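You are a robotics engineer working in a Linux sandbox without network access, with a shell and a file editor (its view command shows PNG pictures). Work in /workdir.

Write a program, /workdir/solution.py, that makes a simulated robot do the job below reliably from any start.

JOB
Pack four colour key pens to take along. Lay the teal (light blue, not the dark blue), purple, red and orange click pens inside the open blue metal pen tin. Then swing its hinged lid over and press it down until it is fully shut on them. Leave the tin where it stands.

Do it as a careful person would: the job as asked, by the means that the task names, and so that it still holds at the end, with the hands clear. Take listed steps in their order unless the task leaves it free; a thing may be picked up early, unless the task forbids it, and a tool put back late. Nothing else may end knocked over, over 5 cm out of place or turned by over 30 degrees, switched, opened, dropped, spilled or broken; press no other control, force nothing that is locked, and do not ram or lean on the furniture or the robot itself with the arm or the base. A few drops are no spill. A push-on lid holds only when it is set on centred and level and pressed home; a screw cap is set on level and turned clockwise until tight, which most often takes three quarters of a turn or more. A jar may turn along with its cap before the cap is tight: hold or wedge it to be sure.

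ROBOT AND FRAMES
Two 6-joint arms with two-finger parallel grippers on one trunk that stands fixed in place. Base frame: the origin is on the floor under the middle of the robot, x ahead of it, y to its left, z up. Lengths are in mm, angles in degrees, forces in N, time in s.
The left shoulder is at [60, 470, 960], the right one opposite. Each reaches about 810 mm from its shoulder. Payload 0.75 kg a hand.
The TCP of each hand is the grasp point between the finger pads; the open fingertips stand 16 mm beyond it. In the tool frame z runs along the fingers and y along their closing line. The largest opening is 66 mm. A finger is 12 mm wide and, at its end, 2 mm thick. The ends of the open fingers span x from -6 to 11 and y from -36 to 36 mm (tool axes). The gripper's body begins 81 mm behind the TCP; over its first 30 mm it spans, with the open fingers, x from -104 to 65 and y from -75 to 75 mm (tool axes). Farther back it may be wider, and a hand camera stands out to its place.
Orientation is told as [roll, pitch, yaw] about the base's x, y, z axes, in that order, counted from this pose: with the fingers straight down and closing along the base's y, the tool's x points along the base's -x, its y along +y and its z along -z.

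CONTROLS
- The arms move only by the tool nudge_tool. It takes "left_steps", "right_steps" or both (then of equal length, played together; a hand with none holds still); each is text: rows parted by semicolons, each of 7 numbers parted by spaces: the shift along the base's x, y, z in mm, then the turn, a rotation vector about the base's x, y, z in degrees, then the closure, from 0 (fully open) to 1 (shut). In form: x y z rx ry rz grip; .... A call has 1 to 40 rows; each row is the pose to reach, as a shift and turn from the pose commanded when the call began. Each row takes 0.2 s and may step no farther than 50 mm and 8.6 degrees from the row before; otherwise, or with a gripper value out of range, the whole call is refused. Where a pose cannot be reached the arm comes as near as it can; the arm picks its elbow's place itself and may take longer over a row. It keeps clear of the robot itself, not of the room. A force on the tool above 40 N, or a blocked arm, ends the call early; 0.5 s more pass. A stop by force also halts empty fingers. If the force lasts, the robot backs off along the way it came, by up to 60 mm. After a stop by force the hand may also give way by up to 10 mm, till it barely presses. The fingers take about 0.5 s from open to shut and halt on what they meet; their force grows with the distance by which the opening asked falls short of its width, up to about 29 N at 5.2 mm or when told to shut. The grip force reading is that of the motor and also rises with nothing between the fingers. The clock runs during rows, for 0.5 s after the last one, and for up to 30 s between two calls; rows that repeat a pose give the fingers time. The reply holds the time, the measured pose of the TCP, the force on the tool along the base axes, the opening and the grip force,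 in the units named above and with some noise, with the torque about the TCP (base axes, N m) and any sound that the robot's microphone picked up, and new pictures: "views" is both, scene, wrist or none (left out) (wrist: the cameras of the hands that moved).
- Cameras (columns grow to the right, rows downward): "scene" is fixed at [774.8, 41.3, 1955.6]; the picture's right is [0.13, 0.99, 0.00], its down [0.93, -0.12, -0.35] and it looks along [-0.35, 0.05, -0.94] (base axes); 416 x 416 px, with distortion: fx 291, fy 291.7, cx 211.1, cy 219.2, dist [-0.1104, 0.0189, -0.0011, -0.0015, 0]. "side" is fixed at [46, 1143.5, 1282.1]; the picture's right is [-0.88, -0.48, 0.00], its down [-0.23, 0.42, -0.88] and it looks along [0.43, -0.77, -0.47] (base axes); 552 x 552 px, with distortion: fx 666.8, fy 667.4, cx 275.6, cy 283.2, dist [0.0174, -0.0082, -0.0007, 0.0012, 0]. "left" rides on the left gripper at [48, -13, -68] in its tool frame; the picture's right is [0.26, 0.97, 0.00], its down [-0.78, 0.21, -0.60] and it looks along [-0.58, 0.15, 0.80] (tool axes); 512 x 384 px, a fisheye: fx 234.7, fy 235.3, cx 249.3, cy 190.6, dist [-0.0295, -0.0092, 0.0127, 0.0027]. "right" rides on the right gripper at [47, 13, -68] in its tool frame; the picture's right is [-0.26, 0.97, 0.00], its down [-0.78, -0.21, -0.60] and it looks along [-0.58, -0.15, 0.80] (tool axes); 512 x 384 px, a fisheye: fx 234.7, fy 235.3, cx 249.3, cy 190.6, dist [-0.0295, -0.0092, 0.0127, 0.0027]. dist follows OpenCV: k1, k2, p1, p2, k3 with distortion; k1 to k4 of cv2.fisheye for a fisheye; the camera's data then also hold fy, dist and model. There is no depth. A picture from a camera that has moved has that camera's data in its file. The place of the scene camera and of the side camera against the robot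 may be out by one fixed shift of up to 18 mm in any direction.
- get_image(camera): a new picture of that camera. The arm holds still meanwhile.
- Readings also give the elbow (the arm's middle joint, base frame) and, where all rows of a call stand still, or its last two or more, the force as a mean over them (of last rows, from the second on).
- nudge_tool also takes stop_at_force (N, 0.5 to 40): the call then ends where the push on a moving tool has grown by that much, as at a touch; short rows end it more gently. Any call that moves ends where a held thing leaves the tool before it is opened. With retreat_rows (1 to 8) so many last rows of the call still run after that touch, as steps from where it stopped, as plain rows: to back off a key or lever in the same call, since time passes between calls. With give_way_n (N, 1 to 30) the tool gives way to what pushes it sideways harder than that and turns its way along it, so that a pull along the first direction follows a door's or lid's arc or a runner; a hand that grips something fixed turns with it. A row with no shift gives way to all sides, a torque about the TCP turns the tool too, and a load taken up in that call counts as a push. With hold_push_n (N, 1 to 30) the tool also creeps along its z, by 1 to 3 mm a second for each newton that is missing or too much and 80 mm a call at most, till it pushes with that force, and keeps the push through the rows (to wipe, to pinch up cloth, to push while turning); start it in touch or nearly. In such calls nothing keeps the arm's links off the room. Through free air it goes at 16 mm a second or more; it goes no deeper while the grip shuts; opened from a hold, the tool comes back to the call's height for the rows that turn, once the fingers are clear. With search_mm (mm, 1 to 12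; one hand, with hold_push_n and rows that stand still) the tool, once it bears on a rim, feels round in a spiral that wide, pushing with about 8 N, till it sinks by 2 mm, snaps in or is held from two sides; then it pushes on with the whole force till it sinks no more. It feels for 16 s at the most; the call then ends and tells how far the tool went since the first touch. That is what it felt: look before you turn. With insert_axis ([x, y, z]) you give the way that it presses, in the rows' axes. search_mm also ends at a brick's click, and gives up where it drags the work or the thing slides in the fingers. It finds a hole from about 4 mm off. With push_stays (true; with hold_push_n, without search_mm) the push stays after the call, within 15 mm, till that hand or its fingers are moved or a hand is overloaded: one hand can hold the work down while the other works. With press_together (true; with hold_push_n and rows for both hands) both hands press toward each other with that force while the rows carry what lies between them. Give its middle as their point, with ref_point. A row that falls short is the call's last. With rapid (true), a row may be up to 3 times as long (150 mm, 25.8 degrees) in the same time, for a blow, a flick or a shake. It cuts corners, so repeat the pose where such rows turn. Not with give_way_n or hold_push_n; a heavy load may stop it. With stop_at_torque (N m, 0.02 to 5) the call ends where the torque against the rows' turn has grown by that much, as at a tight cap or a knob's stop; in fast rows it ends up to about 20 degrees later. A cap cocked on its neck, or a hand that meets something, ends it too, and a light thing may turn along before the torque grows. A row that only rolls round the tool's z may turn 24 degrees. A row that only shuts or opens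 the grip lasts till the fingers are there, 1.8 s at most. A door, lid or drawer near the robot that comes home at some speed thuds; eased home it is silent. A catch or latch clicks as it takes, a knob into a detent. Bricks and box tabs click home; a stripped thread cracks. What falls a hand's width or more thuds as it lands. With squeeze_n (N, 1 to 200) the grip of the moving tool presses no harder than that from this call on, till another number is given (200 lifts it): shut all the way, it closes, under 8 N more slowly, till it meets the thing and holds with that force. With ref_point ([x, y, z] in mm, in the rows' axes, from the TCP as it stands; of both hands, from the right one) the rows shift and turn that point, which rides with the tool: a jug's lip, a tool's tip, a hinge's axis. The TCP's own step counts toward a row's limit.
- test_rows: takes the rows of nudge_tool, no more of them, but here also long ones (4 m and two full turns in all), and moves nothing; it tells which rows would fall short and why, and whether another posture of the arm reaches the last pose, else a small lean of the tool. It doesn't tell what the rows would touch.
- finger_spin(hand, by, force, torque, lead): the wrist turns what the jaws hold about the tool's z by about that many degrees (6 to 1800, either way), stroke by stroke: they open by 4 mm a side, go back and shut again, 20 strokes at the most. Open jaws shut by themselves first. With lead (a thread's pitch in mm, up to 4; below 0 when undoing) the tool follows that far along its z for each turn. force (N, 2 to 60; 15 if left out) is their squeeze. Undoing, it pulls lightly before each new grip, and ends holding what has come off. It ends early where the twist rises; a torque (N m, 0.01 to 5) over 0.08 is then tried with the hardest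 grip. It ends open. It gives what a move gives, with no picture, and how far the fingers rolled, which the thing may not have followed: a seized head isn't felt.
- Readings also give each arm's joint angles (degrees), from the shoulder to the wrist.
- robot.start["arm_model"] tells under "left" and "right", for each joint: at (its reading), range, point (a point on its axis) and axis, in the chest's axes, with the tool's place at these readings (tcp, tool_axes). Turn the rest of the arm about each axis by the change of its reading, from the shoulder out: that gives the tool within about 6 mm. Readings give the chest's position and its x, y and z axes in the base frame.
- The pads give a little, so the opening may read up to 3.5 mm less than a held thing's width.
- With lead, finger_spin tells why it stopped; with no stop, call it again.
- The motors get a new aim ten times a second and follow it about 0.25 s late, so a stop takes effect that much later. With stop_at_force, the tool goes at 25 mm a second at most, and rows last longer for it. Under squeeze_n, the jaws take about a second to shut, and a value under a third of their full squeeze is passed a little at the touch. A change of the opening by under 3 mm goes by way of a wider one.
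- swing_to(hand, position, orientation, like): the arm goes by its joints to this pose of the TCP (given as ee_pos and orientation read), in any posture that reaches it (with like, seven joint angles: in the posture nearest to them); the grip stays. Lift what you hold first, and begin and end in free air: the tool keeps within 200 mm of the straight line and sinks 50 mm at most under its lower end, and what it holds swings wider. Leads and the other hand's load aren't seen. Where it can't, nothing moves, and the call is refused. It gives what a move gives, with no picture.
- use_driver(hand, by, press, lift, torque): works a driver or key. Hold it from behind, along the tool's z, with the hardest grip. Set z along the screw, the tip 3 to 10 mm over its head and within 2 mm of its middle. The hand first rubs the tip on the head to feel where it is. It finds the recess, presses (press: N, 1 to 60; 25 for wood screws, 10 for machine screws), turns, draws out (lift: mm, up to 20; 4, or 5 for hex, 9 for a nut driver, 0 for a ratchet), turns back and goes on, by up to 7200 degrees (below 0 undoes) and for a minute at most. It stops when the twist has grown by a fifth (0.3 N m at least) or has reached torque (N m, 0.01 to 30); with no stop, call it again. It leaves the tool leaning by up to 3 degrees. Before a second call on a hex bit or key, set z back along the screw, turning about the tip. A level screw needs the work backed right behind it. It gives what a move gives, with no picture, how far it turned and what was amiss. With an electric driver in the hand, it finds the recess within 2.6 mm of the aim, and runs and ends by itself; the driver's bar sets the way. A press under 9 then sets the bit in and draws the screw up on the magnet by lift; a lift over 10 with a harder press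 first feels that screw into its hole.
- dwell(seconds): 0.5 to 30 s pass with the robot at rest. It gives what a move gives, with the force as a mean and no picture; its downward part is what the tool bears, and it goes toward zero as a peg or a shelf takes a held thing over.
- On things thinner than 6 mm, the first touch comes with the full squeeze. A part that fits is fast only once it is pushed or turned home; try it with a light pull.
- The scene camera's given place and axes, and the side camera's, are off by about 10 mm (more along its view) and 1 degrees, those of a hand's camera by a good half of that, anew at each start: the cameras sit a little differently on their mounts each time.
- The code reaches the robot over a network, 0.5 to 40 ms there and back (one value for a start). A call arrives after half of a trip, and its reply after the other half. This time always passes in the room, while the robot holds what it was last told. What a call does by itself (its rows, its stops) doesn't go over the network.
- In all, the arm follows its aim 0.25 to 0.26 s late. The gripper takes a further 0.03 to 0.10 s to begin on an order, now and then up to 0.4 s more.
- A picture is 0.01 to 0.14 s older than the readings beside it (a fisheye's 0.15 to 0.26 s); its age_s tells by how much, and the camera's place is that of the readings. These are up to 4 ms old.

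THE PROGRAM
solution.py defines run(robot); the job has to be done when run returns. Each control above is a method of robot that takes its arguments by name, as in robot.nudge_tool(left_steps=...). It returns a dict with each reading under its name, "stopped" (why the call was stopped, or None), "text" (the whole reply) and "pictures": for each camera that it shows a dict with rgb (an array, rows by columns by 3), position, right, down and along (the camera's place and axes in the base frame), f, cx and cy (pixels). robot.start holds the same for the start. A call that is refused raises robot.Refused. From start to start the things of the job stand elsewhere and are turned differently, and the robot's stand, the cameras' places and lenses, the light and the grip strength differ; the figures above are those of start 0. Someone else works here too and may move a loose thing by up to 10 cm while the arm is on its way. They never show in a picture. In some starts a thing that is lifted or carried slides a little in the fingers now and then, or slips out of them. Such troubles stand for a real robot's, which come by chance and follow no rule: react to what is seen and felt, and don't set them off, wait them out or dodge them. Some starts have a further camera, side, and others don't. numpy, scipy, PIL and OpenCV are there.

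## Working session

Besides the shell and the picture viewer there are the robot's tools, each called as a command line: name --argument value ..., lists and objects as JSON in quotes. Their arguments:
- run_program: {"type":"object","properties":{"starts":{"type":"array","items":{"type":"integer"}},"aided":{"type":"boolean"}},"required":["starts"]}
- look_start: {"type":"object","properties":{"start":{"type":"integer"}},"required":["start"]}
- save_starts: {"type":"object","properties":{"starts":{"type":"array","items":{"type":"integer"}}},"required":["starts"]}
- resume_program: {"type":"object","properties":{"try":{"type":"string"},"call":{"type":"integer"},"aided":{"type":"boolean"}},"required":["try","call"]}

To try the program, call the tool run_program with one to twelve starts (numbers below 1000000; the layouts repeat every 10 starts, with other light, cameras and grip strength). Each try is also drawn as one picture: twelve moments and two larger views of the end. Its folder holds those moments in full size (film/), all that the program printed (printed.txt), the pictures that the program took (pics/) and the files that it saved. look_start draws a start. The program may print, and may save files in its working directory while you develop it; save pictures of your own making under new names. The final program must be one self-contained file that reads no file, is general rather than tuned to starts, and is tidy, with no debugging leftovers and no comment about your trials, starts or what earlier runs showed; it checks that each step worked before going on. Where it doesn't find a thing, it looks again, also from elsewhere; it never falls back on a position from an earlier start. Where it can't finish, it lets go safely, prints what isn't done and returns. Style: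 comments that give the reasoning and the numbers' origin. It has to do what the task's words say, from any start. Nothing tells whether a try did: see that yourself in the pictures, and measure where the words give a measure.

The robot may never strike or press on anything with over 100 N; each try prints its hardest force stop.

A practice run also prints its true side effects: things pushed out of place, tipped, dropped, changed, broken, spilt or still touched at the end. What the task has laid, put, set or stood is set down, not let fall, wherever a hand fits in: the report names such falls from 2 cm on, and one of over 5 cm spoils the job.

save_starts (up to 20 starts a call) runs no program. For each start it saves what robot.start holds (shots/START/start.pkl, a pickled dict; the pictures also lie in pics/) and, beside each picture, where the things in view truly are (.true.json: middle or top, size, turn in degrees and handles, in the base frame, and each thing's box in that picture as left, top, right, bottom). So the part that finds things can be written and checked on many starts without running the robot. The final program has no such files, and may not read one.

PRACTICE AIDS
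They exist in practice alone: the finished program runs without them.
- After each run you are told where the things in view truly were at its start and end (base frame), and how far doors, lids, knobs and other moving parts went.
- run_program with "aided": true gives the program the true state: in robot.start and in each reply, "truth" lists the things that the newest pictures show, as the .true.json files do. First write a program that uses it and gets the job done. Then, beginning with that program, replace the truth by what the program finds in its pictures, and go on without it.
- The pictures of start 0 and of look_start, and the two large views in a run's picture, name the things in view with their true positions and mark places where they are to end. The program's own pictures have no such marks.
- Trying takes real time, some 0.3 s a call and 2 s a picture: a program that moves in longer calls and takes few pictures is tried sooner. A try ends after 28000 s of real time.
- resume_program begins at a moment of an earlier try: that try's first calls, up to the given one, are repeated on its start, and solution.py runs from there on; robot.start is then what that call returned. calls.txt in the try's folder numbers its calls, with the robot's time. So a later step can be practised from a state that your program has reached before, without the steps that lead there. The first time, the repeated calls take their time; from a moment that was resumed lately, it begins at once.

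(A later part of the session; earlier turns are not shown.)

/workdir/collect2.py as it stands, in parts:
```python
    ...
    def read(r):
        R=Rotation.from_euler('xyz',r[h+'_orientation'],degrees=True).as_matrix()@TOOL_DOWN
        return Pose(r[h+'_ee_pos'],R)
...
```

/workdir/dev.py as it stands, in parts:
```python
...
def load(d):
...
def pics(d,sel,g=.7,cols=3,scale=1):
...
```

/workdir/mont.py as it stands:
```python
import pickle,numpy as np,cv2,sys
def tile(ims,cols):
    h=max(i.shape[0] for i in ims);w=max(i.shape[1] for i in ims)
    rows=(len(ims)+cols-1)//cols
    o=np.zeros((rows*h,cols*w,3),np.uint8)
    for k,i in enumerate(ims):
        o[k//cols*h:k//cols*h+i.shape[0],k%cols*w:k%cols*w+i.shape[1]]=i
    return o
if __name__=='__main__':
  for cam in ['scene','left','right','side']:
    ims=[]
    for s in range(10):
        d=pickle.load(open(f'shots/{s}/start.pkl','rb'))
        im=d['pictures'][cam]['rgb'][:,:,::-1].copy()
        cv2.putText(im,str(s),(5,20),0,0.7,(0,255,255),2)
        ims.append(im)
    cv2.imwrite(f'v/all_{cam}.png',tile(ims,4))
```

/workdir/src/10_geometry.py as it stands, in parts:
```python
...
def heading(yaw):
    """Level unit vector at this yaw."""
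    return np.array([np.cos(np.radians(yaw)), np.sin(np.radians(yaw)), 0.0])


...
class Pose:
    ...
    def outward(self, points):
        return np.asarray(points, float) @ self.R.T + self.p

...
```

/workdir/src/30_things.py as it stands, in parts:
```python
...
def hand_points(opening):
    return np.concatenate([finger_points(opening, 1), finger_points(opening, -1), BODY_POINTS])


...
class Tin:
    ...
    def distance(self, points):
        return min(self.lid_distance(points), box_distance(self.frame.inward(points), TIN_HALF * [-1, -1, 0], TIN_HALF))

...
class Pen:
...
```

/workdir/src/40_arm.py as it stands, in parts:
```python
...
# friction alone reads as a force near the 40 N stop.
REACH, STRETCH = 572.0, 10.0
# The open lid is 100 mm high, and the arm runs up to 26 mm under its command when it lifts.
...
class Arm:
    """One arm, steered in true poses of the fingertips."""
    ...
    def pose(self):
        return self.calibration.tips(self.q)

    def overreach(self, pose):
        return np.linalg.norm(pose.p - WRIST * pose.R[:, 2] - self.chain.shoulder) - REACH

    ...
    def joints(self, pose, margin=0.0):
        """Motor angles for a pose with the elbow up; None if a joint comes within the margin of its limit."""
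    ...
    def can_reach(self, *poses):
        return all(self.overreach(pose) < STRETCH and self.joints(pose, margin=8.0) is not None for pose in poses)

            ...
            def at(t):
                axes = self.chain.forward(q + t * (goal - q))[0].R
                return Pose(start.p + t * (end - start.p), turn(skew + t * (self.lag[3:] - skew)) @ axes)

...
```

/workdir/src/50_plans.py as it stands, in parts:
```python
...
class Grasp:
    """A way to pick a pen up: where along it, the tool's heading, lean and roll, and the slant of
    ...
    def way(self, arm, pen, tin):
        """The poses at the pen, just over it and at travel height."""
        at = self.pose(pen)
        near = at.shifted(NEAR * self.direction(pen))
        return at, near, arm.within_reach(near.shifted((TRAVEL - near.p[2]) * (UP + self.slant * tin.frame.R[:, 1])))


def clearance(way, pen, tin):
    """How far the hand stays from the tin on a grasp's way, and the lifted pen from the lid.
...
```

```bash
cd /workdir; python3 - <<'E'
p='/workdir/src/40_arm.py';s=open(p).read()
s=s.replace("REACH, STRETCH = 572.0, 10.0","REACH, STRETCH = 572.0, 20.0")
open(p,'w').write(s)
E
cat > t10.py <<'E'
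from dev import *
import itertools
class FR:
    def __init__(s,st): s.start=st
for s,k in [(5,'purple')]:
    log=pickle.load(open(f'runs/004_start{s}/log.pkl','rb'));st=log[0][2]
    T={t['name']:t for t in st['truth'] if 'centre' in t}
    tt=T['pen tin'];h='left' if tt['centre'][1]>0 else 'right'
    arm=Arm(FR(st),h);tin=Tin(*tt['centre'][:2],tt['yaw'])
    t=T[k+' click pen'];pen=Pen(np.array(t['centre'])-2.5*heading(t['yaw']),t['yaw'])
    res=[];H=hand_points(30)
    for station,flip,lean,roll in itertools.product(range(-57,56,10),(0,180),range(-42,43,7),range(-32,33,4)):
            g=Grasp(station,flip,lean,roll,0);at=g.pose(pen)
            o=arm.overreach(at)
            if -15<o<26 and tin.distance(at.outward(H))>3:
                w=g.way(arm,pen,tin)
                res.append((round(tin.distance(at.outward(H)),1),round(clearance(w,pen,tin),1),round(o),station,flip,lean,roll,arm.can_reach(w[0]),arm.can_reach(w[2])))
    for r in sorted(res,reverse=True)[:60]: print('  ',r)
E
python3 t10.py
```

```text
   (20.3, 15.2, 22, -57, 180, -28, -24, False, True)
   (20.0, 15.0, 18, -57, 180, -28, -28, False, True)
   (19.9, 14.8, 15, -57, 180, -28, -32, False, True)
   (17.2, 7.6, 21, -57, 180, -35, -8, False, True)
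   (16.7, 6.8, 16, -57, 180, -35, -12, False, True)
   (15.6, 7.0, -5, -57, 180, -35, -32, False, True)
   (15.5, 6.7, 11, -57, 180, -35, -16, False, True)
   (15.5, 6.4, 2, -57, 180, -35, -24, False, True)
   (15.2, 7.8, -1, -57, 180, -35, -28, False, True)
   (15.0, 7.1, 7, -57, 180, -35, -20, False, True)
   (12.8, 12.8, 21, -47, 180, -42, 12, False, True)
   (12.4, 10.9, 26, -37, 180, -35, 8, False, True)
   (12.3, 11.9, 23, -27, 180, -35, 12, False, True)
   (11.6, 5.3, 23, -47, 180, -35, 0, False, True)
   (10.8, 10.8, 24, -57, 180, -42, 8, False, True)
   (10.5, 6.1, 12, -47, 180, -28, -24, False, True)
   (10.5, 5.6, 9, -47, 180, -28, -28, False, True)
   (10.5, 5.4, 21, -47, 180, -28, -16, False, True)
   (10.5, 5.0, 17, -47, 180, -28, -20, False, True)
   (10.4, 1.9, 17, -47, 180, -35, -4, False, True)
   (10.3, 5.5, 5, -47, 180, -28, -32, False, True)
   (10.1, 10.1, 24, -37, 180, -42, 20, False, True)
   (9.0, 9.0, 21, 33, 0, 0, 28, False, False)
   (8.9, 8.9, 12, -37, 180, -42, 12, False, True)
   (8.9, 0.0, 12, -47, 180, -35, -8, False, True)
   (8.7, 8.7, 25, 33, 0, 0, 24, False, False)
   (8.6, 0.0, 23, -47, 0, 42, -16, False, True)
   (8.4, 0.0, 2, -47, 180, -35, -16, False, True)
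   (8.1, 8.1, 18, -37, 180, -42, 16, False, True)
   (8.1, 0.0, 21, -57, 0, 42, -8, False, True)
   (8.1, 0.0, 7, -47, 180, -35, -12, False, True)
   (8.0, 7.1, 17, -27, 180, -35, 8, False, True)
   (7.9, 7.9, 18, 33, 0, 0, 32, False, False)
   (7.9, 2.0, 25, -27, 180, -28, 0, False, True)
   (7.7, 7.7, 24, -37, 180, -21, -24, False, True)
   (7.5, 7.5, 21, 43, 180, -28, 32, False, True)
   (7.4, 0.0, -3, -47, 180, -35, -20, True, True)
   (7.0, 7.0, 21, -37, 180, -21, -28, False, True)
   (6.8, 6.8, 16, -47, 180, -42, 8, False, True)
   (6.7, 0.2, -7, -47, 180, -35, -24, True, True)
   (6.6, 6.6, 26, -17, 180, -42, 32, False, True)
   (6.5, 6.5, 17, -37, 180, -21, -32, False, True)
   (6.4, 4.3, 20, -7, 180, -28, 8, False, True)
   (6.4, 0.0, 18, -47, 0, 42, -12, False, True)
   (6.3, 6.2, 20, -37, 180, -35, 4, False, True)
   (6.2, 6.2, 21, -17, 180, -35, 16, False, True)
   (6.2, 0.6, -14, -47, 180, -35, -32, True, True)
   (6.2, 0.0, -11, -47, 180, -35, -28, True, True)
   (5.8, 5.8, 19, -57, 180, -42, 4, False, True)
   (5.8, 2.5, 22, -17, 180, -28, 4, False, True)
   (5.7, 1.3, 24, -27, 0, 42, -28, False, True)
   (5.5, 5.5, 2, 23, 0, 7, 32, False, False)
   (5.4, 5.4, 14, -17, 180, -35, 12, False, True)
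   (5.4, 0.0, 20, -37, 0, 42, -20, False, True)
   (5.3, 5.3, 25, -7, 180, -35, 24, False, True)
   (5.3, 5.3, 23, 13, 180, -35, 32, False, True)
   (5.3, 5.3, 13, 53, 180, -28, 32, False, True)
   (5.2, 5.2, 22, -27, 180, -42, 24, False, True)
   (5.2, 5.2, 16, -27, 180, -42, 20, False, True)
   (5.2, 0.0, 23, -37, 180, -28, -8, False, True)
```

```bash
cd /workdir; python3 - <<'E'
s=open('t10.py').read()
s=s.replace("arm.can_reach(w[0]),arm.can_reach(w[2])","arm.joints(w[0],-20)")
s=s.replace("for r in sorted(res,reverse=True)[:60]","for r in sorted(res,key=lambda r:-min(r[:2]))[:45]")
open('t10.py','w').write(s)
E
python3 t10.py; python3 -c "
import pickle
log=pickle.load(open('runs/007_start0/log.pkl','rb'))
for l in log[57:71]: print(l[2]['right_joint angles'],l[2]['right_contact_force'])"
```

```text
   (20.3, 15.2, 22, -57, 180, -28, -24, array([-6.2, 69.4, 33.9, 16.1, 43. , 16.3]))
   (20.0, 15.0, 18, -57, 180, -28, -28, array([-7.3, 68.3, 37.3, 22.9, 40.4, 11.7]))
   (19.9, 14.8, 15, -57, 180, -28, -32, array([-8.4, 67.6, 40. , 30.3, 38.5,  6.4]))
   (12.8, 12.8, 21, -47, 180, -42, 12, array([  5.8,  70.6,  34.8, -39.8,  47.9,  46.4]))
   (12.3, 11.9, 23, -27, 180, -35, 12, array([  6. ,  70.1,  32.9, -32.6,  55. ,  40.9]))
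   (12.4, 10.9, 26, -37, 180, -35, 8, array([  4.5,  71.3,  30.1, -28.3,  53.6,  38.8]))
   (10.8, 10.8, 24, -57, 180, -42, 8, array([  4.3,  72.1,  31.5, -35.3,  46.3,  44.1]))
   (10.1, 10.1, 24, -37, 180, -42, 20, array([  8.1,  72.6,  31.9, -45.3,  54.4,  45.7]))
   (9.0, 9.0, 21, 33, 0, 0, 28, array([  -8.4,   67.7,   34.9,   28.4,   71.1, -171.3]))
   (8.9, 8.9, 12, -37, 180, -42, 12, array([  6.3,  67.2,  41.7, -42.2,  45.5,  50.1]))
   (8.7, 8.7, 25, 33, 0, 0, 24, array([  -7.2,   69.1,   30.9,   23.8,   73.7, -167.7]))
   (8.1, 8.1, 18, -37, 180, -42, 16, array([  7.2,  69.6,  37.3, -43.9,  49.8,  48.2]))
   (7.9, 7.9, 18, 33, 0, 0, 32, array([  -9.6,   66.9,   37.9,   33.1,   69.4, -175. ]))
   (15.2, 7.8, -1, -57, 180, -35, -28, array([-6. , 63.1, 50.4, 24. , 25.9, 10.1]))
   (7.7, 7.7, 24, -37, 180, -21, -24, array([-6.7, 69.8, 31.3, 18.4, 52. , 14.9]))
   (17.2, 7.6, 21, -57, 180, -35, -8, array([ -0.6,  69. ,  34.7, -11.5,  41.8,  33. ]))
   (7.5, 7.5, 21, 43, 180, -28, 32, array([ 13.8,  70.2,  34.7, -43. ,  74.8,  42.3]))
   (15.0, 7.1, 7, -57, 180, -35, -20, array([-3.9, 64.4, 45.7,  6.2, 30.5, 23.2]))
   (8.0, 7.1, 17, -27, 180, -35, 8, array([  4.9,  67.2,  38.3, -30.1,  50.1,  42. ]))
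   (15.6, 7.0, -5, -57, 180, -35, -32, array([-7.1, 62.8, 52.2, 34.6, 24.6,  1.7]))
   (7.0, 7.0, 21, -37, 180, -21, -28, array([-7.9, 68.5, 35.2, 24.4, 49.3, 10.7]))
   (16.7, 6.8, 16, -57, 180, -35, -12, array([-1.7, 67. , 39.1, -6.6, 37.5, 30.9]))
   (6.8, 6.8, 16, -47, 180, -42, 8, array([  4.8,  68.2,  39.4, -37.9,  43.4,  48.1]))
   (15.5, 6.7, 11, -57, 180, -35, -16, array([-2.8, 65.5, 42.7, -0.8, 33.8, 27.7]))
   (6.6, 6.6, 26, -17, 180, -42, 32, array([ 11.7,  74.9,  29.9, -53.3,  63.2,  44.5]))
   (6.5, 6.5, 17, -37, 180, -21, -32, array([-9. , 67.7, 38.1, 30.9, 47.3,  6.2]))
   (15.5, 6.4, 2, -57, 180, -35, -24, array([-5. , 63.6, 48.2, 14.5, 27.9, 17.3]))
   (6.3, 6.2, 20, -37, 180, -35, 4, array([  3.4,  68.4,  35.8, -25.6,  48.5,  39.6]))
   (6.2, 6.2, 21, -17, 180, -35, 16, array([  7.5,  69.3,  35.1, -36.5,  56.9,  42.7]))
   (10.5, 6.1, 12, -47, 180, -28, -24, array([-5.9, 65.6, 41.7, 17.1, 39.2, 15.1]))
   (5.8, 5.8, 19, -57, 180, -42, 4, array([  3.4,  69.6,  36.5, -33.1,  41.7,  45.5]))
   (10.5, 5.6, 9, -47, 180, -28, -28, array([-7. , 64.9, 44.4, 24.5, 37. ,  9.8]))
   (10.3, 5.5, 5, -47, 180, -28, -32, array([-8.1, 64.4, 46.5, 32.5, 35.5,  3.9]))
   (5.5, 5.5, 2, 23, 0, 7, 32, array([  -9.2,   61.8,   48.4,   34. ,   57.5, -177.7]))
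   (10.5, 5.4, 21, -47, 180, -28, -16, array([-3.6, 68.4, 34.4,  4.5, 45.5, 23.2]))
   (5.4, 5.4, 14, -17, 180, -35, 12, array([  6.5,  66.4,  40.3, -34.3,  52.2,  44. ]))
   (11.6, 5.3, 23, -47, 180, -35, 0, array([  1.9,  70. ,  32.6, -20.6,  47.4,  36.8]))
   (5.3, 5.3, 25, -7, 180, -35, 24, array([ 10. ,  72.4,  30.2, -41.9,  64.2,  41.7]))
   (5.3, 5.3, 23, 13, 180, -35, 32, array([ 12.9,  72.1,  32.9, -48.1,  68.9,  43.3]))
   (5.3, 5.3, 13, 53, 180, -28, 32, array([ 14.4,  67.1,  41. , -43.6,  72.8,  45. ]))
   (5.2, 5.2, 16, -27, 180, -42, 20, array([  8.7,  68.9,  39.4, -47.5,  52.1,  49.6]))
   (5.2, 5.2, 22, -27, 180, -42, 24, array([  9.5,  71.8,  34.3, -48.9,  56.5,  47. ]))
   (10.5, 5.0, 17, -47, 180, -28, -20, array([-4.7, 66.8, 38.5, 10.4, 42. , 19.5]))
   (5.0, 5.0, 22, 33, 180, -28, 28, array([ 12.3,  69.8,  34.3, -40.2,  72.1,  41.7]))
   (4.9, 4.9, 6, 23, 0, 7, 28, array([  -7.9,   62.2,   46.3,   28.6,   58.8, -173.5]))
[20.2, 62.0, 0.0, 44.9, -0.3, 52.4, 0.4] [-32.8, -11.3, 3.5]
[20.2, 56.5, 0.0, 51.1, -0.3, 53.5, 0.4] [30.0, 10.5, -8.1]
[20.1, 35.0, 0.0, 82.2, -0.2, 44.0, 0.5] [22.3, 7.7, -3.4]
[20.2, 52.1, 0.0, 55.1, -0.3, 52.1, 0.5] [-28.5, -11.5, 1.4]
[20.2, 64.2, 0.0, 40.7, -0.3, 54.4, 0.5] [-34.4, -12.3, 3.7]
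[20.2, 58.0, 0.0, 48.2, -0.3, 54.9, 0.5] [32.5, 11.9, -8.3]
[20.2, 35.0, 0.0, 82.6, -0.3, 43.5, 0.4] [22.7, 7.4, -4.2]
[20.2, 53.8, 0.0, 52.1, -0.3, 53.3, 0.5] [-29.9, -10.0, 1.6]
[20.2, 66.5, 0.0, 36.0, -0.3, 56.8, 0.4] [-35.5, -13.1, 2.9]
[20.2, 59.5, 0.0, 45.2, -0.3, 56.3, 0.4] [33.5, 11.7, -6.8]
[20.1, 34.6, 0.0, 82.6, -0.3, 43.9, 0.3] [22.4, 9.7, -3.6]
[20.2, 55.4, 0.0, 48.5, -0.3, 55.3, 0.4] [-30.8, -12.1, 1.0]
[20.2, 69.1, 0.0, 30.6, -0.3, 59.6, 0.4] [-35.9, -13.4, 3.3]
[20.2, 66.6, 0.0, 35.6, -0.2, 58.8, 0.4] [-34.0, -12.3, 5.2]
```

```bash
cd /workdir; python3 -c "
from dev import *
log=pickle.load(open('runs/006_start3/log.pkl','rb'))
for k,l in enumerate(log):
    if k>143 and 'truth' in l[2]:
        T={t['name']:t for t in l[2]['truth'] if 'centre' in t}
        print(k,l[0],T.get('pen tin',{}).get('centre'),T.get('pen tin',{}).get('yaw'),T.get('pen tin lid',{}).get('now'),l[2].get('left_contact_force'))
print(log[164][2]['text'])
print(pics('runs/006_start3',[24,25,26,27,28]))"
```

```text
144 get_image [475.0, 541.0, 772.0] 46.0 115.0 None
145 nudge_tool [475.0, 541.0, 772.0] 46.0 115.0 [14.5, 6.6, -1.4]
146 nudge_tool [475.0, 541.0, 772.0] 46.0 115.0 [2.4, 2.0, 6.2]
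147 nudge_tool [475.0, 541.0, 772.0] 46.0 115.0 [1.8, 3.0, 6.9]
148 nudge_tool [475.0, 541.0, 772.0] 46.0 108.5 [-5.3, -1.4, -6.8]
149 nudge_tool [475.0, 541.0, 772.0] 46.0 100.1 [-5.8, -1.1, -6.4]
150 dwell [475.0, 541.0, 772.0] 46.0 100.0 [-5.2, -1.3, -7.2]
151 get_image [475.0, 541.0, 772.0] 46.0 100.0 None
152 nudge_tool [475.0, 541.0, 772.0] 46.0 87.0 [-14.9, -4.2, 0.1]
153 dwell [475.0, 541.0, 772.0] 46.0 86.8 [-12.8, -3.4, -0.1]
154 get_image [475.0, 541.0, 772.0] 46.0 86.8 None
155 nudge_tool [475.0, 541.0, 772.0] 46.0 72.9 [-15.1, -3.5, -0.1]
156 nudge_tool [475.0, 541.0, 772.0] 46.0 6.9 [-15.4, -1.9, -0.3]
157 dwell [475.0, 541.0, 772.0] 46.0 5.7 [-12.4, -1.4, 0.0]
158 get_image [475.0, 541.0, 772.0] 46.0 5.7 None
159 nudge_tool [475.0, 541.0, 772.0] 46.0 5.7 [-15.2, -1.9, 2.9]
160 nudge_tool [475.0, 541.0, 772.0] 46.0 5.7 [-11.3, -0.7, 2.4]
161 dwell [475.0, 541.0, 772.0] 46.0 5.7 [-10.9, -1.0, 2.9]
162 get_image [475.0, 541.0, 772.0] 46.0 5.7 None
163 nudge_tool [475.0, 541.0, 772.0] 46.0 5.7 [-14.6, -1.5, 3.6]
164 nudge_tool [476.0, 541.0, 772.0] 46.0 -0.0 [-9.6, -0.5, 7.1]
165 nudge_tool [477.0, 541.0, 772.0] 46.0 -0.0 [-16.2, 0.1, 13.8]
166 nudge_tool [479.0, 541.0, 772.0] 46.0 -0.0 [-11.2, 0.5, 18.9]
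167 nudge_tool [480.0, 540.0, 772.0] 46.0 -0.0 [-10.3, 0.0, 23.4]
168 nudge_tool [481.0, 540.0, 772.0] 46.0 -0.0 [-14.4, 0.0, 28.0]
169 nudge_tool [483.0, 540.0, 772.0] 46.0 -0.0 [-14.2, 0.7, 34.9]
170 nudge_tool [481.0, 540.0, 772.0] 46.0 -0.0 [-1.6, 0.0, -8.8]
171 nudge_tool [481.0, 540.0, 772.0] 46.0 -0.0 [-1.3, -1.4, -8.4]
172 nudge_tool [481.0, 540.0, 772.0] 46.0 -0.0 [18.1, 2.3, -2.4]
173 nudge_tool [481.0, 540.0, 772.0] 46.0 -0.0 [15.1, 1.8, -1.7]
174 dwell [481.0, 540.0, 772.0] 46.0 -0.0 [13.6, 1.8, -1.6]
175 get_image [481.0, 540.0, 772.0] 46.0 -0.0 None
time: 264.6
left_ee_pos: [488.8, 521.5, 804.2]
left_orientation: [-1.9, 3.2, -47.7]
left_contact_force: [-9.6, -0.5, 7.1]
left_torque: [-0.06, 0.4, 0.04]
left_gripper_width: 35.4
left_grasp_force: 0.1
left_joint angles: [-6.2, 31.1, 0.0, 96.4, -1.8, 56.0, -52.8]
left_elbow: [265.9, 492.8, 1186.2]
right_ee_pos: [287.4, 31.5, 968.1]
right_orientation: [-0.7, 0.2, 0.2]
right_contact_force: [-0.5, 0.5, 0.2]
right_torque: [0.0, -0.03, -0.01]
right_gripper_width: 66.1
right_grasp_force: 0.0
right_joint angles: [65.6, 45.5, 0.0, 36.9, -0.1, 98.3, 65.4]
right_elbow: [166.6, -235.3, 1128.0]
left joints allow a turn about the tool's z of: [120.0, -220.0]
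chest position: [-0.1, 0.0, 960.1]
chest axes: [[1.0, 0.0, 0.0001], [0.0, 1.0, 0.0001], [-0.0001, -0.0001, 1.0]]
heard: click
29
```

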